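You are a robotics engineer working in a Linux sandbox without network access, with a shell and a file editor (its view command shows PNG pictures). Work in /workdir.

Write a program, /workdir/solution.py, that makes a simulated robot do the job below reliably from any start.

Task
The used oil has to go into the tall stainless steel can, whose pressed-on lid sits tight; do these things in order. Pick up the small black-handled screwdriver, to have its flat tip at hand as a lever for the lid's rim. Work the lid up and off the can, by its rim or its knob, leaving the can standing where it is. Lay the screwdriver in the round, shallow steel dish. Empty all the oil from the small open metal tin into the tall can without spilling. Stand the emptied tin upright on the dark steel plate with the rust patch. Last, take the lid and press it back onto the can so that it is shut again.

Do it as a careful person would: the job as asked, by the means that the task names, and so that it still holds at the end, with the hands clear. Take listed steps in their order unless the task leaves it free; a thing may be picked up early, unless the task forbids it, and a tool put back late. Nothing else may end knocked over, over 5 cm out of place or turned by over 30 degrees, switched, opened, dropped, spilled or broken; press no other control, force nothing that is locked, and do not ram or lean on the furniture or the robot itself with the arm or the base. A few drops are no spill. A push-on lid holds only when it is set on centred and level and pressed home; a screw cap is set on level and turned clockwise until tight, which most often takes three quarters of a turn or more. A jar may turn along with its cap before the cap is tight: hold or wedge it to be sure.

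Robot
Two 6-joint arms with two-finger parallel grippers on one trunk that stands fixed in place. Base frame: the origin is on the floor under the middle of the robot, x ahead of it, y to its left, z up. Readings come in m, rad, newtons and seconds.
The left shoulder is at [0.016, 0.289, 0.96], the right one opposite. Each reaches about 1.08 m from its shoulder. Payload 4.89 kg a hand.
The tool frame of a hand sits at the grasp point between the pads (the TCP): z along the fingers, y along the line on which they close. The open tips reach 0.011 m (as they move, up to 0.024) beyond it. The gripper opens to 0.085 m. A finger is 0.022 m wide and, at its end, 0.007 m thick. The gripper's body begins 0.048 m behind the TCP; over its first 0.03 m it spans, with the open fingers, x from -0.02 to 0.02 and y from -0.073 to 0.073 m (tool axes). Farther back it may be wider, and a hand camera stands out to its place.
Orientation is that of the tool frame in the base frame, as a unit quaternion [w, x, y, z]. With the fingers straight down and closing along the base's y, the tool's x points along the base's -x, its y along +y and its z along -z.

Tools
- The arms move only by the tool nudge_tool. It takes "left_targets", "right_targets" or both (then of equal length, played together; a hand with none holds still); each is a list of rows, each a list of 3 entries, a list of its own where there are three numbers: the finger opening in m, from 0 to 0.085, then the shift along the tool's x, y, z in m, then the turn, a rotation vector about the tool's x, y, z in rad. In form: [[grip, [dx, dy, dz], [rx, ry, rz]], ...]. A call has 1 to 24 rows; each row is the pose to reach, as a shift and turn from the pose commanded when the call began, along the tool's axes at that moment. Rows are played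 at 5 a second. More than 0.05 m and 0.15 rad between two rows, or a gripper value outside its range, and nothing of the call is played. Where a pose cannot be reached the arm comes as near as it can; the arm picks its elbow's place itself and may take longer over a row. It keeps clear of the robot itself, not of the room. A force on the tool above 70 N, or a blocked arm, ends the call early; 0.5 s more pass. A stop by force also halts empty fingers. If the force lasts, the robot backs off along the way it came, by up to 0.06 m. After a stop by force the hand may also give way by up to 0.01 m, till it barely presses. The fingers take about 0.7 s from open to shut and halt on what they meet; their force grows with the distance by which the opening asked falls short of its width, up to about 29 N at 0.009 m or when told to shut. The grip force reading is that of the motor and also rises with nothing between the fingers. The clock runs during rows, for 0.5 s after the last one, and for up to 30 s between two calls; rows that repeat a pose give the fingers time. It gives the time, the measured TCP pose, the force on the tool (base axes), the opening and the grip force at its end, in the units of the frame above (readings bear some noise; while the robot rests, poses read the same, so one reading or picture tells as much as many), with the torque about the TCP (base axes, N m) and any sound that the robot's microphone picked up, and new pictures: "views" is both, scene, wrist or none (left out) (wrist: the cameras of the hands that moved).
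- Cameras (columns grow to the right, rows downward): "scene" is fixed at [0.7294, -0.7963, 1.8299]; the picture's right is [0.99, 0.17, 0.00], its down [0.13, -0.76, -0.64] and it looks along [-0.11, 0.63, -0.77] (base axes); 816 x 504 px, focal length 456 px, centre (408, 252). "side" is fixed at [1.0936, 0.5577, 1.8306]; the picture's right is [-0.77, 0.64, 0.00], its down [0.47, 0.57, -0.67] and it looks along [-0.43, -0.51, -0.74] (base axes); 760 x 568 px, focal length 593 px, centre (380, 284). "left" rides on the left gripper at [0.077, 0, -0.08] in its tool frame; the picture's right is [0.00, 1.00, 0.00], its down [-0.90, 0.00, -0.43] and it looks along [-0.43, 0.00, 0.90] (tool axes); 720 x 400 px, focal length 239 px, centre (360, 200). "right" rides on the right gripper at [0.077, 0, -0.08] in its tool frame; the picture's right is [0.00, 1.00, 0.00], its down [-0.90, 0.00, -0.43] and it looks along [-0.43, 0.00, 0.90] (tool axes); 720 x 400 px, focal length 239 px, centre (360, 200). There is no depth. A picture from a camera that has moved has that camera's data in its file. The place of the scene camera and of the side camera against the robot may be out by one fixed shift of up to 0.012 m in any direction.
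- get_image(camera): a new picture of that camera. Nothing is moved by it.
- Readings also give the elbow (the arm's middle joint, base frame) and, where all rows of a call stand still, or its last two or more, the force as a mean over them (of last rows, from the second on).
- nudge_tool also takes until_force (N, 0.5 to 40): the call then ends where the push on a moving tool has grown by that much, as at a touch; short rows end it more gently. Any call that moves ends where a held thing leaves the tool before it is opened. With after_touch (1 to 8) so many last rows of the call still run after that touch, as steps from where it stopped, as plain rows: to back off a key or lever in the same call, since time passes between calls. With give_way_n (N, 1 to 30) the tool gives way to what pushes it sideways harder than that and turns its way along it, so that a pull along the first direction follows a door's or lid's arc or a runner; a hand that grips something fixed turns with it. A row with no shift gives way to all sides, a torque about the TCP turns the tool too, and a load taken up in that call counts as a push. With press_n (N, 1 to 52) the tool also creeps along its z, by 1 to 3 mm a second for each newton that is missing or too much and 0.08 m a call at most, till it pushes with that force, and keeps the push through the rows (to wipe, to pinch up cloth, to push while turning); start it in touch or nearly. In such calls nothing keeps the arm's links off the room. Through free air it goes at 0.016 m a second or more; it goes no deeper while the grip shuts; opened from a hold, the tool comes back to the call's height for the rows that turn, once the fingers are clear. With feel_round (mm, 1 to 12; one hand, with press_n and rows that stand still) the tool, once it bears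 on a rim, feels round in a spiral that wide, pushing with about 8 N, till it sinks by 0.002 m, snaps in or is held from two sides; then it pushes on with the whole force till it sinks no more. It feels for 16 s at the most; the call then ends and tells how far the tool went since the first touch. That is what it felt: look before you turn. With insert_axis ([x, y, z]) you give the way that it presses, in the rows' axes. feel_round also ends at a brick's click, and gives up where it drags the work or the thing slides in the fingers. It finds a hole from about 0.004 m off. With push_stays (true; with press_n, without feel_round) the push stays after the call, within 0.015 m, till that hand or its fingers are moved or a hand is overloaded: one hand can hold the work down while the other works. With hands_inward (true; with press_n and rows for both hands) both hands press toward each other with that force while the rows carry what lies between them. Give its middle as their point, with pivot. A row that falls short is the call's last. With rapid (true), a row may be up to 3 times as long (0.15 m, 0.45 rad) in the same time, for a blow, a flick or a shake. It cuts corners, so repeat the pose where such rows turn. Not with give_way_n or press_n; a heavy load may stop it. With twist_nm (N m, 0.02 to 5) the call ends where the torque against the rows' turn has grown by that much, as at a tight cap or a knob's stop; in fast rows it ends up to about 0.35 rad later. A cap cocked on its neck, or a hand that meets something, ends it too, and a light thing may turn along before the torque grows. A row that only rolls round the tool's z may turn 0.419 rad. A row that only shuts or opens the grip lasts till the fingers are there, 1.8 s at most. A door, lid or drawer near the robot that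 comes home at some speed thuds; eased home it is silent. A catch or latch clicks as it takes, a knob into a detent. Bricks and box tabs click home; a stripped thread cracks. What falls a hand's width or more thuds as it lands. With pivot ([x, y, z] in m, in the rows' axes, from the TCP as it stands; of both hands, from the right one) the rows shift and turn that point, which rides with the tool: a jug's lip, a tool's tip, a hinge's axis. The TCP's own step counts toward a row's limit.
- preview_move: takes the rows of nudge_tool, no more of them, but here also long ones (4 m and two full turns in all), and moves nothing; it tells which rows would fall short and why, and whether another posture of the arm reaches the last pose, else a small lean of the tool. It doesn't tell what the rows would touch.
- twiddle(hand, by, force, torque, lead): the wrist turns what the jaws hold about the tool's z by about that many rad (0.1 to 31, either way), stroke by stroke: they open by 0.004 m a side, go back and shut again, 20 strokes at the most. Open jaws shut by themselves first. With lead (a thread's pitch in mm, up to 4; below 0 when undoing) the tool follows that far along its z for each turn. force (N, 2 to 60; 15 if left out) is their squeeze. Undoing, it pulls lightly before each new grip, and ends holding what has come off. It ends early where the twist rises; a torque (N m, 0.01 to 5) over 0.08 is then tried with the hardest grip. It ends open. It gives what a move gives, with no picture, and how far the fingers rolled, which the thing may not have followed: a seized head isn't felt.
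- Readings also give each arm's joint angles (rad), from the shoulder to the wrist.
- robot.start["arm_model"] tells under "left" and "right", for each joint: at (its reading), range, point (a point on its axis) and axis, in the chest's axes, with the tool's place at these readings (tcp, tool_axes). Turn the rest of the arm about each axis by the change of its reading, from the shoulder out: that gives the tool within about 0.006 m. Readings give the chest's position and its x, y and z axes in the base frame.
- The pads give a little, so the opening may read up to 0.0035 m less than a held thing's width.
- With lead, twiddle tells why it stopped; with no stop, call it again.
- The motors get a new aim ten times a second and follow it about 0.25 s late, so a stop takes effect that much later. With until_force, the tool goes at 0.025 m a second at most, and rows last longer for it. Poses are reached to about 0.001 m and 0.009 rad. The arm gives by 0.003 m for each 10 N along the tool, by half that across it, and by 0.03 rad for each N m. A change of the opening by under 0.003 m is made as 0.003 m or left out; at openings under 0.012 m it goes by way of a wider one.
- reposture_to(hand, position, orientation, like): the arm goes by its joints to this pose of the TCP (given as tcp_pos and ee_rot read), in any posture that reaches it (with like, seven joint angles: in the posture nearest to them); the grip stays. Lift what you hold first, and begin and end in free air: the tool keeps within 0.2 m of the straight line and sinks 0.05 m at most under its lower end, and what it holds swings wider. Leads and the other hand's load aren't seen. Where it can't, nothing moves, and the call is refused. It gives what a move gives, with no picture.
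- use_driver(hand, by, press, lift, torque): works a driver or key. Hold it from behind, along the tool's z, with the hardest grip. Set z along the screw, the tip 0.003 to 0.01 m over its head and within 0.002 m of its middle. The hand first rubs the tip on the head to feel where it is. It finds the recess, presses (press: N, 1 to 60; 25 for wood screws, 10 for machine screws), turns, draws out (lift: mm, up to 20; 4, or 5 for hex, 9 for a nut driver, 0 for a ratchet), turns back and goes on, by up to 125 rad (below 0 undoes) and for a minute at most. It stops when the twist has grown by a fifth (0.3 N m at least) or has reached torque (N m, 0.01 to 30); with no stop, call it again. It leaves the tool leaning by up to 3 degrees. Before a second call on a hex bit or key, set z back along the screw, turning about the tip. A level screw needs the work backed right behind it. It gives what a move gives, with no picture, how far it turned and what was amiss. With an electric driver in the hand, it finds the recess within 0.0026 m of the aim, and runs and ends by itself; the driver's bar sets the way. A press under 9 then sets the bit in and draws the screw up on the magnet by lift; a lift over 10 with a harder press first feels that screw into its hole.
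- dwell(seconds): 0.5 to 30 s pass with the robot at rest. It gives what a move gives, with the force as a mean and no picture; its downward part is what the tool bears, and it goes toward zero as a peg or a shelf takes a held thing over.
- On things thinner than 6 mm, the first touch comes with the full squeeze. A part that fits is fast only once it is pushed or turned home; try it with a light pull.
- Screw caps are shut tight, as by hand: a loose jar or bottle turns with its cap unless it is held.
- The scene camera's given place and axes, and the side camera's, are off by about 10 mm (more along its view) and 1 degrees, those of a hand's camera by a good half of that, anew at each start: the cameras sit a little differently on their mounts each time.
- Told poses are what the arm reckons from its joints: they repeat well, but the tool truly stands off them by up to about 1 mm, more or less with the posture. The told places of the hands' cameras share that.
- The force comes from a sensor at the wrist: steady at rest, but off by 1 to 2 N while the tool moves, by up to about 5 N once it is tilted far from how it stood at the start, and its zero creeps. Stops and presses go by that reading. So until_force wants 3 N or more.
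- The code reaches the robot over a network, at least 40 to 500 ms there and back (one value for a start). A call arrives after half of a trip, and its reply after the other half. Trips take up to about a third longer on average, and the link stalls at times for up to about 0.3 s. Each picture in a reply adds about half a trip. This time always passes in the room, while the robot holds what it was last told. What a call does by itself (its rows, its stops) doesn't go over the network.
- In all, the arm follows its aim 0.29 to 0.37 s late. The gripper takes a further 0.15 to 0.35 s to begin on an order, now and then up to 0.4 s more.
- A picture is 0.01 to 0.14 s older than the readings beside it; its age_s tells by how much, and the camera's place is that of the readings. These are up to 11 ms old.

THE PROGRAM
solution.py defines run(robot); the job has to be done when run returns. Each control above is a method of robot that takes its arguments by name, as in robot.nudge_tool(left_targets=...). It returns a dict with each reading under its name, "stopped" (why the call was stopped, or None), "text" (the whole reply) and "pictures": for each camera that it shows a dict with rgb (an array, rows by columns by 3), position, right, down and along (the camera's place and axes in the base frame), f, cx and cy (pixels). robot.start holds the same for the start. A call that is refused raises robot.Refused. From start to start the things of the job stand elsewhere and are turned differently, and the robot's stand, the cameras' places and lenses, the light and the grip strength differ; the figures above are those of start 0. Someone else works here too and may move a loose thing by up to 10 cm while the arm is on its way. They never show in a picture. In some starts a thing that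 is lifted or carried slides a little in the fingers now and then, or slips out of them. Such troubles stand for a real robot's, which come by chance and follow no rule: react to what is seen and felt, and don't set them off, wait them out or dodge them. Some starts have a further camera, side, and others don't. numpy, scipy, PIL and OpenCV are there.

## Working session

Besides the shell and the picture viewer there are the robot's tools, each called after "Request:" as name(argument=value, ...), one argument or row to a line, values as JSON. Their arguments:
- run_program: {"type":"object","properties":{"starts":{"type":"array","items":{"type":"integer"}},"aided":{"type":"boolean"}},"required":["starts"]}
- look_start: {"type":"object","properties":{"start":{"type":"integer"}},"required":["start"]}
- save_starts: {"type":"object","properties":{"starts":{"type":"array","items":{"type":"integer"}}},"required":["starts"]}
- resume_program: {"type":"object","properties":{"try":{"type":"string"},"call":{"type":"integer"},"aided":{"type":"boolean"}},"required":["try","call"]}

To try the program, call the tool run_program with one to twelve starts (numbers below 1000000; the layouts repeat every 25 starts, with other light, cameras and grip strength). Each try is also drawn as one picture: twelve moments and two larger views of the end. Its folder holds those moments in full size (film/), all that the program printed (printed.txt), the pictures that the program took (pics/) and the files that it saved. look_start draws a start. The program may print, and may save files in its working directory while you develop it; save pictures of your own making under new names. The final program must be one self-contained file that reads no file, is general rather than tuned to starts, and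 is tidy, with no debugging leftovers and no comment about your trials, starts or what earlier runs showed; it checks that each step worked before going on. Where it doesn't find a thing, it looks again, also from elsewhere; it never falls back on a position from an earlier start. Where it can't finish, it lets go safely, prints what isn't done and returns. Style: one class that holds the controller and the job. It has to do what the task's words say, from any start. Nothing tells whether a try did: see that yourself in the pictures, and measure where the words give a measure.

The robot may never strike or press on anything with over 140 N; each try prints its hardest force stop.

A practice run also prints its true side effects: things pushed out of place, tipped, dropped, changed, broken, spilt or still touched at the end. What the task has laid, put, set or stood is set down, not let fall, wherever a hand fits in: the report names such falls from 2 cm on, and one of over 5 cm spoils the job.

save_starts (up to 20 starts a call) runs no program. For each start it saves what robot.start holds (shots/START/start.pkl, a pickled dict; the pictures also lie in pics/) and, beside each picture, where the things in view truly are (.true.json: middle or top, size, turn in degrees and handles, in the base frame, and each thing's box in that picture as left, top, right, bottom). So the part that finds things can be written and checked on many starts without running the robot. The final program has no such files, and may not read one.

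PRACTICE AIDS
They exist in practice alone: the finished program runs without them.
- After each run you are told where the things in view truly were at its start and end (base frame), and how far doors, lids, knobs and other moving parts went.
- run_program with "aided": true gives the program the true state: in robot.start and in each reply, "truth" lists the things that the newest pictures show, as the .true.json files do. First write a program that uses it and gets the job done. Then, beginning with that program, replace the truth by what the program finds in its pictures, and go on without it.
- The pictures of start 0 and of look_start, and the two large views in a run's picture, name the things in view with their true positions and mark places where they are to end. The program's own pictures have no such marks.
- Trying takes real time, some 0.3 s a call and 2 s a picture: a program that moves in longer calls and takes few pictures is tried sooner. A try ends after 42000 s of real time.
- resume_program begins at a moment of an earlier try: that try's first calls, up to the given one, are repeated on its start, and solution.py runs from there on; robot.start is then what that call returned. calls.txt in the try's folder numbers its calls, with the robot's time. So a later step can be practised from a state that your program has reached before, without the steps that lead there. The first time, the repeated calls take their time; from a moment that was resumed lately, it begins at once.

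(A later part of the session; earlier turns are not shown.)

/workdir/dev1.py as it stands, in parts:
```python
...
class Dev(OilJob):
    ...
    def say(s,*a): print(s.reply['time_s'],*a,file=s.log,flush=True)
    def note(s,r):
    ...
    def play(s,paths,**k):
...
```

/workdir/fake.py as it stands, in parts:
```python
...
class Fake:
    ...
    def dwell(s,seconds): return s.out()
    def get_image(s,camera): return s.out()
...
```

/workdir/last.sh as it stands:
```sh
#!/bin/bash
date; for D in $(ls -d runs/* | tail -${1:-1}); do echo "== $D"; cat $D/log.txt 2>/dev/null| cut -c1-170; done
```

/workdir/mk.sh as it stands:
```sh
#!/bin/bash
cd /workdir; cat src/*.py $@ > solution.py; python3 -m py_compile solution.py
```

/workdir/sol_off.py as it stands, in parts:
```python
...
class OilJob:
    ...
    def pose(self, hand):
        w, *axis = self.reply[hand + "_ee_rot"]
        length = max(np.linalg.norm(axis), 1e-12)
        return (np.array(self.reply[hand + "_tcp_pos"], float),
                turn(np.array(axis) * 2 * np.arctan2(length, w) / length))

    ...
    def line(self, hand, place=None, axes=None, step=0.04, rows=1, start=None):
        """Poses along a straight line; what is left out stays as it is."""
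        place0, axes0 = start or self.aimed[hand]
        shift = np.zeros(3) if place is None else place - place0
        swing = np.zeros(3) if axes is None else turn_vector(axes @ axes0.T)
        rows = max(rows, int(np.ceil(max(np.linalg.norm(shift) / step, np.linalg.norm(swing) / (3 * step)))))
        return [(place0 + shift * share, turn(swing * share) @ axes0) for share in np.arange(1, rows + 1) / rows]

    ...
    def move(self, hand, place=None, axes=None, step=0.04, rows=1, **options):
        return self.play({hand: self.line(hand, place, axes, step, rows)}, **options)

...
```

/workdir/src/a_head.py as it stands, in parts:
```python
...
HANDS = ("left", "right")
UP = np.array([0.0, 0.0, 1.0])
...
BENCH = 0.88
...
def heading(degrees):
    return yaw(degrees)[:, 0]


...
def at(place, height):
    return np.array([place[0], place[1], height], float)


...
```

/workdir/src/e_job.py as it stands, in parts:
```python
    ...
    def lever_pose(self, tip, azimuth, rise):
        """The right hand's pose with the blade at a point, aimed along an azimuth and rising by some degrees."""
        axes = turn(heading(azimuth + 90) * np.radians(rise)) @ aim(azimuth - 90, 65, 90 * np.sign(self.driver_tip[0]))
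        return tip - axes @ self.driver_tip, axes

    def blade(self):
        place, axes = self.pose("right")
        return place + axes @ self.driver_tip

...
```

```bash
cd /workdir && wc -l e*.py; cat e9.py e10.py e11.py e12.py | cut -c1-200 | head -120; ls runs
```

```text
   24 e1.py
   12 e10.py
   17 e11.py
   67 e12.py
   12 e13.py
   11 e14.py
   16 e15.py
    3 e16.py
   23 e2.py
   24 e3.py
   22 e4.py
   40 e5.py
   30 e6.py
   44 e7.py
   53 e8.py
  125 e9.py
  523 total
np.set_printoptions(precision=4,suppress=True,linewidth=200)
class Dev(OilJob):
    def truth(s,cam='scene',r=None):
        r=r or s.robot.get_image(camera=cam)
        t=r.get('truth')
        if isinstance(t,dict): t=t.get('things',t)
        if not hasattr(s,'tr'): s.tr={}
        for x in t:
            n=x['name']
            k='lid' if 'can lid' in n else 'can' if 'rag can' in n else 'driver' if 'screwdriver' in n else 'dish' if 'dish' in n else 'tin' if 'oil tin' in n else 'plate' if 'rusty' in n else None
            if k: s.tr[k]=x
    def T(s,k): return np.array(s.tr[k]['centre'],float)
    def show(s,h,tag=''):
        p,R=s.pose(h)
        print(tag,h[0],'t',s.reply['time_s'],'p',p,'e',((p-s.aimed[h][0])*1000).round(1),'F',np.round(s.reply[h+'_ft_force'],1),'g',s.gap(h),(s.reply['stopped'] or '')[:60],*[l for l in s.reply['text'
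    def pick(s):
        c=s.T('driver'); az=s.tr['driver']['yaw']; d=heading(az); g=at(c-0.008*d,BENCH+0.025)
        R=s.best([aim(az,0),aim(az+180,0)],lambda R:s.merit('right',[(g+UP*0.12,R),(g,R)],0.035),'pick')
        s.opening['right']=0.035
        s.go('right',g+UP*0.1,R); s.move('right',g+UP*0.01); s.move('right',g,rows=3); s.grip('right',0.0); s.show('right','pick')
        s.driver_tip=R.T@(at(c+d*DRIVER_LENGTH/2,BENCH+0.0065)-g); print(s.driver_tip)
    def lever_axes(s,az,beta):
        side=np.sign(s.driver_tip[0])
        base=aim(az-90,65,90*side)
        return turn(heading(az+90)*np.radians(beta))@base
    def lever(s):
        can=s.places['can']; az=120; u=heading(az)
        def hold(tip,beta): 
            R=s.lever_axes(az,beta); return tip-R@s.driver_tip,R
        s.go('right',*hold(at(can-u*0.05,LID_SEAT+LID_HEIGHT+0.012),-5))
        print('shaft',s.aimed['right'][1][:,0],s.aimed['right'][1][:,2])
        f0=s.force('right')
        s.shift('right',-UP*0.025,step=0.004,until_force=3.5); f=s.force('right')-f0
        p,R=s.pose('right'); top=(p+R@s.driver_tip)[2]; print('top',top,f)
        s.shift('right',UP*0.008); s.shift('right',-u*0.03)
        RL=aim(az-180,62); pl=at(can+u*0.051,1.027)
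        s.go('left',pl+u*0.04,RL)
        s.play({'right':s.line('right',*hold(at(can-u*0.068,1.035),-5)),'left':s.line('left',pl+u*0.008,rows=2)})
        f0=s.force('right')
        s.play({'right':s.line('right',s.aimed['right'][0]+u*0.018,step=0.003),'left':s.line('left',pl-u*0.008,step=0.003)},until_force=4)
        s.show('right','touch'); s.show('left')
        s.shift('right',UP*0.007,rows=3); print(s.force('right')-f0)
        s.play({'right':s.line('right',s.aimed['right'][0]+u*0.006,rows=4),'left':s.line('left',s.aimed['left'][0]-u*0.006-UP*0.003,rows=4)}); print('pinch',s.force('right')-f0)
        p,R=s.aimed['right']; tip=p+R@s.driver_tip; s.sounds=''
        for beta in range(0,36,5):
            s.move('right',*hold(tip,beta),rows=2)
            if 'pop' in s.sounds: break
        p,R=s.pose('right')
        print('POP',beta,s.sounds,np.array(s.reply['right_ft_force'])-f0,p+R@s.driver_tip)
        s.play({'right':s.line('right',s.aimed['right'][0]-u*0.008-UP*0.002,rows=3),'left':s.line('left',s.aimed['left'][0]+u*0.008+UP*0.002,rows=3)})
        s.play({'right':s.line('right',s.aimed['right'][0]-u*0.05),'left':s.line('left',s.aimed['left'][0]+u*0.04)})
        s.truth(); print('can',s.T('can')-can,s.tr['lid'])
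        s.places['can']=s.T('can')
        s.go('right',at(s.places['dish'],TRAVEL),aim(0,0,0))
    def knob(s,c,seat,az):
        R=aim(az,45); return at(c,seat+0.043)-0.012*R[:,2],R
    def lid_off(s):
        can=s.places['can']; az=s.outward('left',can)
        p,R=s.knob(can,LID_SEAT,az); s.opening['left']=0.05
        s.go('left',p+UP*0.04,R); s.move('left',p,rows=4); f0=s.force('left'); s.grip('left',0.0); s.show('left','knob')
        s.shift('left',UP*0.007,rows=3); print('load',s.force('left')-f0)
        s.shift('left',UP*0.045,step=0.01)
        best=None
        for x in np.arange(s.edge+0.08,s.edge+0.24,0.02):
            for y in np.arange(-0.25,0.5,0.02):
                c=np.array([x,y,0]); d=min(apart(c,s.places['can'])-0.09,apart(c,s.places['tin'])-0.06,apart(c,s.places['plate'])-0.085,apart(c,s.places['dish'])-0.075)-0.063
                if d>0.01: best=(best or [])+[(-min(d,0.05)+0.05*apart(c,[0.06,0.42]),tuple(c))]
        ch=[(np.array(c),s.outward('left',c)+d) for _,c in sorted(best)[:20] for d in (0,20,-20,40)]
        spot,az2=s.best(ch,lambda c:s.merit('left',[s.knob(c[0],BENCH+h,c[1]) for h in (0.2,0.1,0)],0.05),'put lid'); print('spot',spot,az2)
        p,R=s.knob(spot,BENCH,az2)
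        s.play({'left':s.gentle('left',at(p,1.15),R,0.04)}); s.move('left',p+UP*0.012); s.move('left',p-UP*0.006,step=0.004,until_force=4); s.show('left','lid down')
        s.grip('left',0.05); s.shift('left',UP*0.05); s.places['lid']=spot; s.lid_az=az2
    def lay(s):
        d=s.places['dish']; R=aim(s.outward('right',d),0); mid=s.driver_tip*[1,1,1]-np.sign(s.driver_tip[0])*np.array([DRIVER_LENGTH/2,0,0])
        p=at(d,BENCH+0.0065+0.003)-R@mid
        s.go('right',p+UP*0.015,R); s.move('right',p-UP*0.008,step=0.004,until_force=4); s.show('right','dish'); s.grip('right',0.03); s.park('right')
    def pour_path(s,az,sense):
        way=[(50-15*k/4,0) for k in range(5)]+[(35,180*k/48) for k in range(1,49)]+[(35+37*k/12,180) for k in range(1,13)]
        R0=aim(az,50,180); axis=R0.T@UP; out=[]
        for lean,roll in way:
            R=aim(az,lean,180-sense*roll); n=R@axis
            down=-UP+n*n[2]; down=down/np.linalg.norm(down) if np.linalg.norm(down)>1e-3 else heading(az)
            lip=n*(TIN_HEIGHT-0.024)+down*TIN_RADIUS
            out.append((at(s.places['can'],CAN_TOP+0.022+TIN_HEIGHT*max(n[2],0))-lip,R))
        return out
    def pour(s):
        tin=s.places['tin']; can=s.places['can']; pl=s.places['plate']; g=at(tin,BENCH+0.024); gp=at(pl,BENCH+PLATE_HEIGHT+0.024)
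        def plan(c):
            sense,d1,d2,d3=c
            R1=aim(s.outward('left',tin)+sense*d1,50,180); path=s.pour_path(s.outward('left',can)+sense*d2,sense); R3=aim(s.outward('left',pl)+sense*d3,50,180)
            return R1,path,R3
        for sense in (1,-1):
            for d in range(-60,61,20):
                R=aim(s.outward('left',tin)+d,50,180); q=s.inverse('left',g,R)
                if sense==1: print(d,None if q is None else (q.round(2),round(s.clearance('left',q,0.085,('tin',)),3)))
        def merit(c):
            R1,path,R3=plan(c)
            return s.merit('left',[(g,R1),(g+UP*0.1,R1),(at(g,1.14),R1)]+path[::8]+path[::-16]+[(at(gp,1.14),R3),(gp,R3)],0.085,('tin',))
        c=s.best([(sense,d,d,d) for d in (35,45,25,55,15) for sense in (1,-1)],merit,'pour'); print('plan',c,merit(c))
        R1,path,R3=plan(c); s.opening['left']=0.085
        s.go('left',g+UP*0.07,R1); s.truth('left'); print(s.tr['tin']); s.move('left',g,step=0.015); f0=s.force('left'); s.grip('left',0.0); s.show('left','tin')
        s.play({'left':s.gentle('left',at(g,1.14))}); print('load',s.force('left')-f0)
        s.play({'left':s.gentle('left',*path[0])}); s.truth('left')
        for k in range(1,len(path),8):
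            s.play({'left':path[k:k+8]}); s.show('left',k); s.truth('left')
        s.force('left',4); s.truth('left'); s.truth('side'); print(s.tr['tin'])
        s.play({'left':path[-1::-2]}); s.truth('left')
        s.play({'left':s.gentle('left',at(gp,1.14),R3,0.04)}); s.move('left',gp+UP*0.012); s.move('left',gp-UP*0.006,step=0.004,until_force=4); s.show('left','tin down')
        s.grip('left',0.085); s.shift('left',UP*0.06,step=0.02); s.places['tin']=pl
    def close(s):
        p,R=s.knob(s.places['lid'],BENCH,s.lid_az); s.opening['left']=0.05
        s.go('left',p+UP*0.04,R); s.move('left',p,rows=4); s.grip('left',0.0); s.show('left','knob2')
        s.move('left',at(p,1.14)); del s.places['lid']; can=s.places['can']
        p,R=s.knob(can,LID_SEAT,s.outward('left',can)); s.play({'left':s.gentle('left',p+UP*0.035,R,0.04)}); s.truth(); print('lid-can',s.T('lid')-s.T('can'),s.tr['lid']['tilt'])
        s.sounds=''; f0=s.force('left')
        s.move('left',p-UP*0.003,step=0.004,until_force=4); s.show('left','on')
        for k in range(8):
            s.shift('left',-UP*0.003,rows=2); print(k,np.array(s.reply['left_ft_force'])-f0,s.pose('left')[0][2],s.sounds)
            if 'snap' in s.sounds: break
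        s.move('left',p); s.grip('left',0.05); s.park('left')
003_start0
004_start0
005_start0
006_start0
007_start0
008_start0
009_start0
010_start0
010_start11
010_start25
010_start7
011_start11
011_start25
011_start7
012_start25
013_start25
014_start7
015_start11
015_start7
016_start11
016_start13
016_start22
016_start4
016_start5
016_start7
017_start4
018_start4
019_start11
019_start4
019_start5
019_start7
020_start11
021_start11
023_start0
024_start1
024_start11
024_start14
024_start17
024_start19
024_start22
024_start3
024_start4
024_start5
024_start8
025_start11
026_start11
027_start11
028_start11
028_start5
029_start11
030_start100
031_start1
031_start10
031_start12
031_start13
031_start14
031_start2
031_start3
031_start4
031_start6
031_start7
031_start8
031_start9
```

```bash
cd /workdir && for f in e2 e3 e4 e5 e6 e10 e11; do echo "#### $f"; cut -c1-210 $f.py; done | head -170; grep -n "8[0-9]\.[0-9] s\|9[0-3]\.[0-9] s" runs/031_start7/calls.txt | head -12
```

```text
#### e2
def run(robot):
    b=B(robot)
    can=b.T('can'); 
    az=-25; h='left'
    R=aim(az,45,0)
    knob=np.array([can[0],can[1],1.082])
    z=R[:,2]
    # right hand looks from the side
    b.play({'right':b.line('right',can+UP*0.14-hd(60)*0.16,aim(60,65,0)),'left':b.line('left',knob-z*0.08+UP*0.03,R,0.05)})
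    p=knob-z*0.012+UP*0.004
    b.go(h,p,step=0.02,views='wrist'); b.show(h)
    b.pic('right')
    b.go(h,g=0.0,n=3,views='wrist'); b.show(h)
    b.pic('right')
    for i in range(10):
        b.by(h,[0,0,0.002],n=2); b.show(h,i)
        if i%3==2:
            b.pic('right'); print(b.TT('can'),b.TT('lid'))
    b.by(h,[0,0,0.01],n=2); b.show(h,i)
    b.pic('right'); print(b.TT('can'),b.TT('lid'))
    b.by(h,[0,0,-0.03],step=0.003,until_force=10); b.show(h,i)
    b.go(h,g=0.05,n=3)
    b.by(h,[0,0,0.05])
#### e3
def run(robot):
    b=B(robot)
    can=b.T('can'); 
    az=-45; h='left'
    R=aim(az,45,0)
    knob=np.array([can[0],can[1],1.082])
    z=R[:,2]
    RR=aim(45,45,0)
    e=knob-hd(70)*0.053; e[2]=1.07
    pr=e-RR[:,2]*0.024+RR[:,0]*-0.011
    b.play({'right':b.line('right',pr+UP*0.03,RR,0.0),'left':b.line('left',knob-z*0.08+UP*0.03,R,0.05)})
    p=knob-z*0.012+UP*0.000
    b.go(h,p,step=0.02); b.tare()
    b.go(h,g=0.0,n=3); b.show(h); b.show('right')
    b.by('right',[0,0,-0.05],step=0.004,until_force=5); b.show('right'); b.show(h)
    for i in range(6):
        b.by('right',[0,0,-0.004],n=2); b.show('right'); b.show(h)
    b.st()
    for i in range(6):
        b.by(h,[0,0,0.0015],n=2); b.show(h,i); b.show('right')
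        if i%2==1: b.st()
    b.by(h,[0,0,-0.009],n=3)
    b.by('right',[0,0,0.05],step=0.005)
    b.by(h,[0,0,0.01],n=3); b.show(h); b.st()
#### e4
def run(robot):
    b=B(robot)
    can=b.T('can'); 
    az=-45; h='left'
    R=aim(az,45,0)
    knob=np.array([can[0],can[1],1.082])
    z=R[:,2]
    RR=aim(45,75,0); d=hd(45)
    pr=np.array([can[0],can[1],1.027])-d*(0.0402+0.013)
    b.play({'right':b.line('right',pr-d*0.1+UP*0.05,RR,0.085),'left':b.line('left',knob-z*0.08+UP*0.03,R,0.05)})
    p=knob-z*0.012+UP*0.001
    b.play({'right':b.line('right',pr-d*0.01,step=0.02),'left':b.line(h,p,step=0.02)}); b.tare()
    b.go(h,g=0.0,n=3); b.show(h); b.show('right')
    b.by('right',d*0.03,step=0.004,until_force=4); b.show('right'); b.show(h)
    b.pic('side');b.pic('left');b.pic('right')
    for i in range(5):
        b.play({'right':b.line('right',b.cmd['right'][0]+d*0.002-UP*0.003,n=2),'left':b.line(h,b.cmd[h][0]-d*0.0015,n=2)}); b.show('right'); b.show(h)
    b.st()
    for i in range(10):
        b.play({'right':b.line('right',b.cmd['right'][0]+d*0.0005-UP*0.001,n=2),'left':b.line(h,b.cmd[h][0]+UP*0.001-d*0.0005,n=2)}); b.show('right',i); b.show(h)
        if i%2==1: b.st()
    b.pic('side');b.pic('left');b.pic('right')
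#### e5
def heard(b):
    return [l for l in b.last['text'].split('\n') if l.startswith('heard')]
def run(robot):
    b=B(robot)
    can=b.T('can'); 
    az=-45; h='left'
    R=aim(az,45,0)
    knob=np.array([can[0],can[1],1.082])
    z=R[:,2]
    RR=aim(45,75,0); d=hd(45)
    pr=np.array([can[0],can[1],1.027])-d*(0.0402+0.013)
    b.play({'right':b.line('right',pr-d*0.1+UP*0.05,RR,0.085),'left':b.line('left',knob-z*0.08+UP*0.03,R,0.05)})
    p=knob-z*0.012+UP*0.003
    b.play({'right':b.line('right',pr-d*0.01,step=0.02),'left':b.line(h,p,step=0.02)}); b.tare()
    b.go(h,g=0.0,n=3); b.show(h); b.show('right')
    b.by('right',d*0.03,step=0.004,until_force=4); b.show('right'); b.show(h)
    l0=b.cmd[h][0].copy(); r0=b.cmd['right'][0].copy()
    def to(K,T,Fd,tag):
        N=K+0.3*max(Fd-T,0)
        b.play({'right':b.line('right',r0+d*N/2900-UP*Fd/1700,n=2),'left':b.line(h,l0-d*K/2800+UP*T/2000,n=2)})
        fl=b.F(h)-b.zero[h][:3]; fr=b.F('right')-b.zero['right'][:3]
        print(tag,'K %.1f T %.1f N %.1f F %.1f'%(fl@d,-fl[2],-fr@d,fr[2]),'dl',((b.pose(h)[0]-l0)*1000).round(1),'dr',((b.pose('right')[0]-r0)*1000).round(1),heard(b),b.last['stopped'] or '')
        return bool(heard(b))
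    def reset():
        b.st()
        b.play({'right':b.line('right',r0-d*0.01,n=4),'left':b.line(h,l0,n=4)}); b.st()
        for i in range(6):
            b.go(h,l0-UP*0.004*(i+1),n=2); b.show(h)
            if heard(b): break
        b.go(h,l0,n=3); b.st()
        b.go('right',r0,n=3)
    for K in (5,10,15,20,25,30,35):
        if to(K,-4,K*0.5,'push only'): break
    reset()
    for K in (10,15,25):
        pop=False
        for k in np.arange(5,K+1,5): to(k,0,k*0.6,'load')
        for T in np.arange(2,16,2):
            if to(K,T,K*0.6+T*0.3,'pull'): break
        reset()
#### e6
def heard(b):
    return [l for l in b.last['text'].split('\n') if l.startswith('heard')]
def run(robot):
    b=B(robot)
    can=b.T('can'); 
    az=-45; h='left'
    R=aim(az,45,0)
    knob=np.array([can[0],can[1],1.082])
    z=R[:,2]
    RR=aim(45,75,0); d=hd(45)
    pr=np.array([can[0],can[1],1.027])-d*(0.0402+0.013)
    b.play({'right':b.line('right',pr-d*0.06+UP*0.05,RR,0.085),'left':b.line('left',knob-z*0.08+UP*0.03,R,0.05)})
    p=knob-z*0.012+UP*0.003
    b.play({'right':b.line('right',pr-d*0.01,step=0.02),'left':b.line(h,p,step=0.02)}); b.tare()
    b.go(h,g=0.0,n=3); b.show(h); b.show('right')
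    b.by('right',d*0.03,step=0.004,until_force=4); b.show('right'); b.show(h)
    l0=b.cmd[h][0].copy(); r0=b.cmd['right'][0].copy()
    def to(K,T,Fd,tag):
        N=K+0.3*max(Fd-T,0)
        wr=b.line('right',r0+d*N/2900-UP*Fd/1700,n=2); wl=b.line(h,l0-d*K/2800+UP*T/2000,n=2)
        b.play({'right':wr+wr[-1:]*3,'left':wl+wl[-1:]*3})
        fl=b.F(h)-b.zero[h][:3]; fr=b.F('right')-b.zero['right'][:3]
        print(tag,'K %.1f T %.1f N %.1f F %.1f'%(fl@d,-fl[2],-fr@d,fr[2]),'dl',((b.pose(h)[0]-l0)*1000).round(1),'dr',((b.pose('right')[0]-r0)*1000).round(1),heard(b),b.last['stopped'] or '')
        return bool(heard(b))
    for K in (8,16,24,30): to(K,-4,K*0.35,'load')
    for T in np.arange(0,16,1.5):
        if to(30,T,11+T*0.3,'pull'): break
    b.st()
    b.play({'right':b.line('right',r0-d*0.01,n=4),'left':b.line(h,l0,n=4)})
    b.by(h,[0,0,0.03],step=0.005); b.show(h); b.st()
#### e10
    def lid_off(s):
        can=s.places['can']; az=s.outward('left',can)
        p,R=s.knob(can,LID_SEAT,az); s.opening['left']=0.05
        s.go('left',p+UP*0.04,R); s.move('left',p,rows=4); f0=s.force('left'); s.grip('left',0.0); print('grip',s.gap('left'),s.force('left')-f0)
        s.shift('left',UP*0.006,rows=3); f=s.force('left')-f0; print('load',f)
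        if f[2]>-3.2:
            s.shift('left',UP*0.03,rows=6); print('load',s.force('left')-f0); s.st('lifted')
        else: s.move('left',p,rows=3); s.grip('left',0.05)
def run(robot):
    s=Dev(robot); s.truth(r=robot.start)
    for k in ('can','dish','tin','plate'): s.places[k]=s.T(k)
    s.pick(); s.lever(); s.lid_off()
#### e11
def run(robot):
    s=Dev(robot); s.opening['left']=0.0
    s.truth(); p0,R=s.pose('left'); az=bearing(R[:,2]); u=heading(az); v=heading(az+90)
    rel=p0-(s.T('lid')-UP*0.022)   # tcp from the middle of the lid's lower edge
    def hold(edge,a):
        T=turn(-v*np.radians(a)); return edge+T@(rel+u*0.0595),T@R
    for du,dv in ((0,0),(0,3),(3,0),(-3,0),(2.5,-3),(-2.5,-3),(0,5)):
        s.truth(); can0=s.T('can'); can=can0+(u*du+v*dv)/1000; wall=can-u*0.0585
        s.move('left',*hold(at(wall-u*0.006,CAN_TOP+0.008),12),rows=2); f0=s.force('left')
        s.move('left',*hold(at(wall-u*0.006,CAN_TOP-0.007),12),step=0.003,until_force=3.5); st1=bool(s.reply['stopped'])
        z=(s.pose('left')[0]-hold(np.zeros(3),12)[0])[2]
        z=min(z,CAN_TOP-0.004)
43:43 80.7 s nudge_tool
44:44 82.7 s nudge_tool
45:45 84.2 s nudge_tool
46:46 85.8 s nudge_tool
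47:47 87.1 s nudge_tool
48:48 88.3 s nudge_tool
49:49 90.3 s nudge_tool
50:50 92.4 s nudge_tool
51:51 93.9 s nudge_tool
100:100 180.2 s nudge_tool
101:101 181.5 s nudge_tool
102:102 182.7 s nudge_tool
```

```bash
cd /workdir && cat > e17.py <<'E'
class X(Dev):
    def st(s,tag=''):
        s.note(s.robot.get_image(camera='scene')); c=np.array(s.tr['can']['centre'])-s.c; l=np.array(s.tr['lid']['centre'])-s.c; u=heading(120); v=heading(210)
        d=s.tr['screwdriver']
        s.say('     ',tag,'can %.0f %.0f z%.0f t%d lid %.0f %.0f z%.0f t%d'%(c@u*1e3,c@v*1e3,c[2]*1e3,s.tr['can']['tilt'],l@u*1e3,l@v*1e3,l[2]*1e3,s.tr['lid']['tilt']),'drv z%.0f t%d'%((d['centre'][2]-s.pose('right')[0][2])*1e3,d['tilt']))
    def both(s,r=(0,0),l=(0,0),rows=2):
        u=heading(120)
        s.play({h:s.line(h,s.aimed[h][0]+(u*d[0]+UP*d[1])*1e-3,rows=rows) for h,d in (('right',r),('left',l))})
    def wait(s,t): s.note(s.robot.dwell(seconds=t)); s.say('waited',t)
    def pop(s,squeeze=0.007,up=0.0059):
        az=120; toward=heading(az); s.low=low=s.aimed['left'][0][2]
        s.rim=s.blade()[2]+up; tip=at(s.blade(),s.rim)
        s.move("right", *s.lever_pose(tip, az, -5), rows=3)
        s.tip=tip=tip+toward*squeeze
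        s.play({"right": s.line("right", *s.lever_pose(tip, az, -5), rows=4),"left": s.line("left", at(s.aimed["left"][0] - toward * squeeze, low - 0.002), rows=4)})
        for rise in range(-1, 20, 4):
            s.rise=rise; s.move("right", *s.lever_pose(tip, az, rise), rows=2)
            if not s.lid_fast: break
def begin(robot):
    s=X(robot); s.opening['right']=0.0; s.held['right']='screwdriver'
    s.note(robot.get_image(camera='scene')); s.c=np.array(s.tr['can']['centre']); s.places['can']=at(s.c,BENCH)
    R=s.pose('right')[1]; s.driver_tip=np.array([0.0485*np.sign(R[:,0]@heading(120)),0,0.0185]); s.f0={h:np.array(s.reply[h+'_ft_force']) for h in HANDS}
    s.lev=(120,True,0)
    return s
E
cat > e18.py <<'E'
def run(robot):
    s=begin(robot); s.st(); s.pop(); s.st(); s.wait(5); s.st()
    for k in range(6):
        s.both((-1,0),(1,0))
    s.st(); s.wait(3)
    s.both((-3,0),(3,0)); s.both((0,-5),(0,0)); s.wait(3); s.st()
E
./mk.sh dev1.py e17.py e18.py
```

```text
(no output)
```

Request:
resume_program(
  try="031_start7",
  call=44,
  aided=true,
)

```text
start 7: the program ran to its end; ended at 111 s after 20 calls; force stops 0; side effects: small driver is still touched; picture: runs/032_start7/film.png
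truly, at the start (base frame, m): small screwdriver middle [0.68, -0.138, 0.886], turned 20.0 degrees; stainless rag can middle [0.743, -0.019, 0.971], turned -138.0 degrees; steel parts dish middle [0.702, -0.391, 0.901], turned 45.0 degrees; open oil tin middle [0.758, 0.187, 0.901], turned -89.0 degrees; rusty steel plate middle [0.711, 0.383, 0.885], turned 172.0 degrees; rag can lid middle [0.743, -0.019, 1.064], turned -138.0 degrees
truly, at the end (base frame, m): small screwdriver middle [0.795, -0.11, 1.036], turned 120.0 degrees; stainless rag can middle [0.747, -0.024, 0.971], turned -138.0 degrees; steel parts dish middle [0.702, -0.391, 0.901], turned 45.0 degrees; open oil tin middle [0.758, 0.187, 0.901], turned -89.0 degrees; rusty steel plate middle [0.711, 0.383, 0.885], turned 172.0 degrees; rag can lid middle [0.747, -0.025, 1.064], turned -138.0 degrees; rough steel block middle [0.93, -0.06, 0.895], turned -90.0 degrees; coarse buffing disc middle [0.945, -0.225, 0.885], turned -90.0 degrees; medium buffing disc middle [0.922, -0.335, 0.885], turned -90.0 degrees; tarnished copper bar middle [1.045, -0.238, 0.888], turned -33.0 degrees; fine buffing disc middle [0.972, -0.375, 0.885], turned -90.0 degrees; bright steel plate middle [0.925, 0.275, 0.886], turned -101.0 degrees; tarnished brass block middle [1.045, -0.315, 0.89], turned -128.0 degrees; plastic rinsing cup middle [1.105, 0.02, 0.918], turned -90.0 degrees; oil brush middle [1.055, 0.2, 0.886], turned -107.0 degrees
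truly, parts that move: vice jaw slides from -36 (shut) to 70 (open) mm: -0.4 at the start, -0.4 to -0.4 on the way, -0.4 at the end
```

```bash
cd /workdir && ./last.sh | sed 's/  */ /g'
```

```text
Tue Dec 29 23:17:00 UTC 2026
== runs/032_start7
82.7 can 0 0 z0 t0 lid 0 0 z93 t0 drv z-7 t65
84.5 r u -54.4 v 1.3 z 1040.1 e -0.2 -0.6 F 1.6 0.5 -2.2 | l u 52.3 v 0.3 z 1032.0 e 0.1 0.3 F -0.2 0.0 0.1 | gap 12.8
86.2 r u -54.9 v 0.4 z 1040.4 e -7.4 -0.0 F -16.1 -1.1 -3.5 | l u 51.1 v -0.3 z 1032.0 e 5.9 2.3 F 18.4 2.3 3.0 | gap 12.8
86.2 ['heard: pop']
87.4 r u -54.6 v 0.5 z 1040.1 e -7.1 -0.2 F -16.2 -1.0 -2.6 | l u 51.1 v -0.3 z 1032.0 e 5.9 2.3 F 18.5 1.9 2.6 | gap 12.8
87.4 can -1 -1 z0 t0 lid 0 0 z93 t0 drv z-8 t65
93.3 waited 5
93.3 can -1 -1 z0 t0 lid 0 0 z93 t1 drv z-7 t65
94.8 r u -54.5 v 0.4 z 1040.8 e -6.0 0.5 F -15.6 -0.9 -1.8 | l u 51.2 v -0.3 z 1032.0 e 5.0 2.3 F 17.0 2.1 3.4 | gap 12.8
96.0 r u -54.2 v 0.6 z 1041.1 e -4.8 0.7 F -13.2 -0.8 -1.6 | l u 51.5 v -0.3 z 1032.0 e 4.3 2.3 F 13.9 1.3 3.8 | gap 12.8
97.2 r u -54.2 v 0.5 z 1041.0 e -3.9 0.6 F -9.3 -0.4 -2.0 | l u 51.5 v -0.2 z 1032.0 e 3.3 2.3 F 9.4 0.6 4.2 | gap 12.8
98.5 r u -54.1 v 0.8 z 1041.2 e -2.8 0.6 F -8.0 -0.5 -0.4 | l u 52.1 v -0.0 z 1032.0 e 2.9 2.3 F 6.9 -0.2 4.4 | gap 12.8
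99.7 r u -54.0 v 1.1 z 1041.2 e -1.7 0.5 F -5.1 -0.8 0.0 | l u 52.4 v -0.0 z 1031.5 e 2.2 1.8 F 3.9 0.6 2.9 | gap 12.8
101.0 r u -53.6 v 1.2 z 1041.4 e -0.4 0.8 F -2.0 -0.7 -1.7 | l u 52.7 v -0.2 z 1029.6 e 1.5 -0.1 F 2.3 0.2 1.3 | gap 12.8
101.0 can 0 0 z0 t0 lid 1 -1 z94 t1 drv z-8 t65
104.8 waited 3
104.8 ['heard: snap']
106.1 r u -55.3 v 1.5 z 1039.8 e 0.8 -0.8 F 1.6 -0.2 -1.4 | l u 54.5 v 0.2 z 1029.5 e 0.3 -0.2 F -0.5 -0.5 0.1 | gap 12.8
107.3 r u -55.7 v 1.0 z 1036.0 e 0.5 0.2 F 1.7 -0.1 0.3 | l u 54.5 v 0.2 z 1029.5 e 0.3 -0.2 F -0.6 -0.5 -0.3 | gap 12.8
110.9 waited 3
110.9 can -1 -1 z0 t0 lid -1 -0 z93 t0 drv z-7 t65
```

```bash
cd /workdir && cat > e18.py <<'E'
def run(robot):
    s=begin(robot); u=heading(120)
    s.pop(); s.st()
    right,left=s.pose('right')[0],s.pose('left')[0]
    s.play({'right':s.line('right',at(right,s.aimed['right'][0][2]+0.003),rows=6),'left':s.line('left',at(left+u*0.001,s.low-0.001),rows=6)}); s.st()
    for k in range(4):
        s.both((0,2),(0,0)); s.st()
    s.both((0,-8),(0,0),4); s.both((0,-8),(0,0),4); s.wait(2); s.st()
E
./mk.sh dev1.py e17.py e18.py
```

```text
(no output)
```

Request:
resume_program(
  try="031_start7",
  call=44,
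  aided=true,
)

```text
start 7: the program ran to its end; ended at 103 s after 20 calls; force stops 0; side effects: rag can is still touched; small driver is still touched; picture: runs/033_start7/film.png
truly, at the start (base frame, m): small screwdriver middle [0.68, -0.138, 0.886], turned 20.0 degrees; stainless rag can middle [0.743, -0.019, 0.971], turned -138.0 degrees; steel parts dish middle [0.702, -0.391, 0.901], turned 45.0 degrees; open oil tin middle [0.758, 0.187, 0.901], turned -89.0 degrees; rusty steel plate middle [0.711, 0.383, 0.885], turned 172.0 degrees; rag can lid middle [0.743, -0.019, 1.064], turned -138.0 degrees
truly, at the end (base frame, m): small screwdriver middle [0.794, -0.109, 1.039], turned 120.0 degrees; stainless rag can middle [0.746, -0.024, 0.971], turned -138.0 degrees; steel parts dish middle [0.702, -0.391, 0.901], turned 45.0 degrees; open oil tin middle [0.758, 0.187, 0.901], turned -89.0 degrees; rusty steel plate middle [0.711, 0.383, 0.885], turned 172.0 degrees; rag can lid middle [0.746, -0.024, 1.065], turned -139.0 degrees; rough steel block middle [0.93, -0.06, 0.895], turned -90.0 degrees; coarse buffing disc middle [0.945, -0.225, 0.885], turned -90.0 degrees; medium buffing disc middle [0.922, -0.335, 0.885], turned -90.0 degrees; tarnished copper bar middle [1.045, -0.238, 0.888], turned -33.0 degrees; bright steel plate middle [0.925, 0.275, 0.886], turned -101.0 degrees; fine buffing disc middle [0.972, -0.375, 0.885], turned -90.0 degrees; tarnished brass block middle [1.045, -0.315, 0.89], turned -128.0 degrees; plastic rinsing cup middle [1.105, 0.02, 0.918], turned -90.0 degrees; oil brush middle [1.055, 0.2, 0.886], turned -107.0 degrees
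```

```bash
cd /workdir && ./last.sh | sed 's/  */ /g'
```

```text
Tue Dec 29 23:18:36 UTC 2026
== runs/033_start7
84.3 r u -54.4 v 1.3 z 1040.1 e -0.2 -0.6 F 1.8 0.3 -2.7 | l u 52.3 v 0.3 z 1032.1 e 0.1 0.4 F -0.4 -0.2 0.0 | gap 12.8
86.0 r u -54.8 v 0.3 z 1040.4 e -7.3 -0.0 F -16.1 -1.0 -2.9 | l u 51.2 v -0.1 z 1031.8 e 6.0 2.1 F 18.2 1.6 3.4 | gap 12.8
87.2 r u -54.5 v 0.5 z 1040.0 e -7.0 -0.2 F -15.7 -0.8 -3.3 | l u 51.2 v -0.1 z 1031.8 e 6.0 2.1 F 18.4 1.9 3.0 | gap 12.8
87.2 ['heard: pop']
88.4 r u -54.6 v 0.6 z 1040.0 e -6.9 -0.2 F -17.2 -1.0 -2.7 | l u 51.5 v -0.3 z 1031.8 e 6.3 2.1 F 19.1 1.7 3.0 | gap 12.8
88.4 can 0 0 z0 t0 lid 1 -1 z93 t1 drv z-8 t65
90.7 r u -54.0 v 1.3 z 1044.2 e 0.1 0.6 F -0.1 -0.4 -0.8 | l u 52.6 v 0.0 z 1030.7 e 0.1 -0.0 F 0.1 -0.0 0.9 | gap 12.8
90.7 can 0 0 z0 t0 lid 1 -1 z96 t2 drv z-8 t65
92.2 r u -54.3 v 1.6 z 1045.2 e -0.2 -0.3 F 0.3 -0.2 -1.0 | l u 52.5 v -0.1 z 1030.8 e -0.0 0.1 F -0.5 -0.4 0.4 | gap 12.8
92.2 can 0 0 z0 t0 lid 1 -1 z96 t3 drv z-8 t65
93.6 r u -54.0 v 1.5 z 1047.2 e 0.1 -0.3 F -0.3 -0.1 -0.8 | l u 52.5 v -0.1 z 1030.7 e 0.0 -0.0 F 0.1 -0.5 0.0 | gap 12.8
93.6 can 0 0 z0 t0 lid 2 -1 z97 t4 drv z-8 t65
95.1 r u -54.1 v 1.5 z 1048.9 e -0.0 -0.6 F 0.2 -0.1 -1.3 | l u 52.5 v -0.1 z 1030.8 e -0.0 0.1 F -0.2 -0.1 0.1 | gap 12.8
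95.1 can 0 0 z0 t0 lid 2 -1 z98 t5 drv z-8 t65
96.5 r u -54.6 v 1.3 z 1050.9 e -0.5 -0.6 F 0.2 -0.3 -1.2 | l u 52.5 v -0.1 z 1030.7 e 0.0 -0.0 F -0.6 -0.4 0.2 | gap 12.8
96.5 can 0 0 z0 t0 lid 2 -1 z98 t6 drv z-8 t65
98.4 r u -54.1 v 1.4 z 1043.9 e -0.1 0.3 F 1.1 0.2 -0.2 | l u 52.5 v -0.1 z 1030.8 e 0.0 0.1 F -0.3 -0.3 0.1 | gap 12.8
100.0 r u -54.0 v 1.6 z 1035.6 e 0.0 0.1 F 1.6 -0.6 0.1 | l u 52.5 v -0.1 z 1030.8 e 0.0 0.1 F -0.3 -0.5 0.1 | gap 12.8
102.7 waited 2
102.7 can 0 0 z0 t0 lid 0 0 z94 t0 drv z-7 t65
```

```bash
cd /workdir && cat > e18.py <<'E'
def cyc(s,up,sq=0.007,top=12):
    u=heading(120); az=120
    s.say('CYCLE',up)
    low=s.aimed['left'][0][2]; base=s.blade()[2]; tip=at(s.blade(),base+up)
    s.move("right", *s.lever_pose(tip, az, -5), rows=3); s.st()
    tip=tip+u*sq
    s.play({"right": s.line("right", *s.lever_pose(tip, az, -5), rows=4),"left": s.line("left", at(s.aimed["left"][0] - u * sq, low - 0.002), rows=4)})
    for rise in range(-1, top, 4):
        s.move("right", *s.lever_pose(tip, az, rise), rows=2)
        if not s.lid_fast: break
    s.st()
    right,left=s.pose('right')[0],s.pose('left')[0]
    s.play({'right':s.line('right',at(right,s.aimed['right'][0][2]+(0 if s.lid_fast else 0.004)),rows=6),'left':s.line('left',at(left+u*0.001,low),rows=6)}); s.st()
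    if not s.lid_fast: s.both((0,5),(0,0),3); s.st()
    s.move('right',*s.lever_pose(at(s.blade(),base),az,-5),rows=6); s.st()
def run(robot):
    s=begin(robot)
    cyc(s,0.0035); cyc(s,0.0095)
E
./mk.sh dev1.py e17.py e18.py
```

```text
(no output)
```

Request:
resume_program(
  try="031_start7",
  call=44,
  aided=true,
)

```text
start 7: the program ran to its end; ended at 108 s after 25 calls; force stops 0; side effects: rag can is still touched; small driver is still touched; picture: runs/034_start7/film.png
truly, at the start (base frame, m): small screwdriver middle [0.68, -0.138, 0.886], turned 20.0 degrees; stainless rag can middle [0.743, -0.019, 0.971], turned -138.0 degrees; steel parts dish middle [0.702, -0.391, 0.901], turned 45.0 degrees; open oil tin middle [0.758, 0.187, 0.901], turned -89.0 degrees; rusty steel plate middle [0.711, 0.383, 0.885], turned 172.0 degrees; rag can lid middle [0.743, -0.019, 1.064], turned -138.0 degrees
truly, at the end (base frame, m): small screwdriver middle [0.793, -0.109, 1.031], turned 120.0 degrees; stainless rag can middle [0.747, -0.023, 0.971], turned -138.0 degrees; steel parts dish middle [0.702, -0.391, 0.901], turned 45.0 degrees; open oil tin middle [0.758, 0.187, 0.901], turned -89.0 degrees; rusty steel plate middle [0.711, 0.383, 0.885], turned 172.0 degrees; rag can lid middle [0.746, -0.023, 1.065], turned -138.0 degrees; rough steel block middle [0.93, -0.06, 0.895], turned -90.0 degrees; coarse buffing disc middle [0.945, -0.225, 0.885], turned -90.0 degrees; medium buffing disc middle [0.922, -0.335, 0.885], turned -90.0 degrees; tarnished copper bar middle [1.045, -0.238, 0.888], turned -33.0 degrees; fine buffing disc middle [0.972, -0.375, 0.885], turned -90.0 degrees; bright steel plate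 middle [0.925, 0.275, 0.886], turned -101.0 degrees; tarnished brass block middle [1.045, -0.315, 0.89], turned -128.0 degrees; plastic rinsing cup middle [1.105, 0.02, 0.918], turned -90.0 degrees; oil brush middle [1.055, 0.2, 0.886], turned -107.0 degrees
```

```bash
cd /workdir && ./last.sh | sed 's/  */ /g'
```

```text
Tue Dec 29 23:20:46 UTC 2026
== runs/034_start7
82.7 CYCLE 0.0035
84.3 r u -54.4 v 1.2 z 1039.1 e -0.2 0.6 F 1.4 0.0 -0.3 | l u 52.4 v 0.3 z 1032.1 e 0.2 0.4 F -0.5 -0.1 -0.2 | gap 12.8
84.3 can 0 0 z0 t0 lid 0 0 z93 t0 drv z-6 t65
86.2 r u -54.6 v 0.9 z 1039.0 e -7.2 1.0 F -16.4 -1.2 -0.5 | l u 51.3 v -0.1 z 1031.9 e 6.2 2.2 F 18.8 2.4 2.8 | gap 12.8
87.4 r u -54.3 v 1.2 z 1038.8 e -6.8 0.7 F -15.7 -1.0 0.6 | l u 51.3 v -0.1 z 1031.9 e 6.2 2.2 F 19.0 2.2 2.6 | gap 12.8
88.7 r u -54.6 v 0.9 z 1038.3 e -7.0 0.4 F -17.9 -1.8 -0.7 | l u 51.2 v -0.2 z 1031.9 e 6.0 2.2 F 18.1 2.2 3.2 | gap 12.8
89.9 r u -54.5 v 0.8 z 1038.3 e -7.0 0.4 F -18.9 -0.4 0.7 | l u 51.2 v -0.3 z 1031.9 e 6.1 2.2 F 18.9 2.1 3.3 | gap 12.8
91.1 r u -55.0 v 1.0 z 1038.0 e -7.3 0.2 F -16.7 -2.1 -0.1 | l u 51.2 v -0.2 z 1031.9 e 6.0 2.2 F 18.3 2.0 2.9 | gap 12.8
91.1 can 0 0 z0 t0 lid 0 0 z93 t0 drv z-8 t66
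93.4 r u -54.6 v 1.6 z 1038.5 e -0.1 0.2 F -0.2 -0.6 -0.8 | l u 51.9 v 0.1 z 1032.0 e -0.3 0.3 F 0.2 0.4 0.1 | gap 12.8
93.4 can 0 0 z0 t0 lid 0 0 z93 t0 drv z-9 t65
95.7 r u -54.1 v 1.7 z 1034.6 e 0.5 -0.2 F 1.2 0.0 -0.3 | l u 52.2 v -0.1 z 1031.9 e 0.1 0.2 F 1.2 0.8 -0.4 | gap 12.8
95.7 can 1 -1 z0 t0 lid 1 -1 z93 t0 drv z-7 t65
95.7 CYCLE 0.0095
97.3 r u -54.1 v 1.4 z 1042.6 e 0.0 -1.1 F 1.1 -0.1 -3.3 | l u 52.1 v -0.3 z 1032.0 e -0.0 0.3 F 0.9 0.4 0.6 | gap 12.8
97.3 can -1 -0 z1 t1 lid 1 -1 z94 t1 drv z-6 t65
99.2 r u -54.4 v 0.7 z 1043.4 e -6.9 -0.1 F -16.7 -1.2 -3.3 | l u 51.6 v -0.9 z 1032.0 e 6.4 2.3 F 18.2 1.5 2.8 | gap 12.8
100.4 r u -54.0 v 0.7 z 1043.3 e -6.6 -0.3 F -16.4 -0.8 -3.6 | l u 51.6 v -0.9 z 1032.0 e 6.5 2.3 F 18.7 1.6 2.4 | gap 12.8
100.4 ['heard: pop']
101.6 r u -54.3 v 0.8 z 1043.5 e -6.8 0.1 F -15.9 -1.6 -3.1 | l u 51.4 v -0.9 z 1032.0 e 6.3 2.3 F 18.5 2.0 3.0 | gap 12.8
101.6 can -2 -1 z2 t2 lid 2 -1 z95 t2 drv z-8 t65
103.9 r u -53.4 v 1.7 z 1047.7 e 0.5 -0.2 F 0.0 0.1 -1.2 | l u 52.6 v -0.8 z 1031.8 e 0.1 0.1 F 0.0 0.0 -0.2 | gap 12.8
103.9 can -2 -1 z2 t2 lid 3 -2 z97 t4 drv z-7 t65
105.6 r u -53.8 v 1.6 z 1053.1 e 0.1 0.2 F 0.1 -0.0 -1.4 | l u 52.5 v -1.0 z 1031.8 e 0.0 0.1 F -0.6 -0.5 -0.4 | gap 12.8
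105.6 can -2 -1 z2 t2 lid 3 -2 z100 t7 drv z-8 t65
107.8 r u -53.5 v 1.8 z 1035.0 e 0.3 0.4 F 1.9 0.2 0.1 | l u 52.9 v -1.0 z 1031.6 e 0.5 -0.1 F -0.2 -0.5 0.1 | gap 12.8
107.8 can 0 -1 z0 t0 lid 1 -1 z94 t0 drv z-6 t65
```

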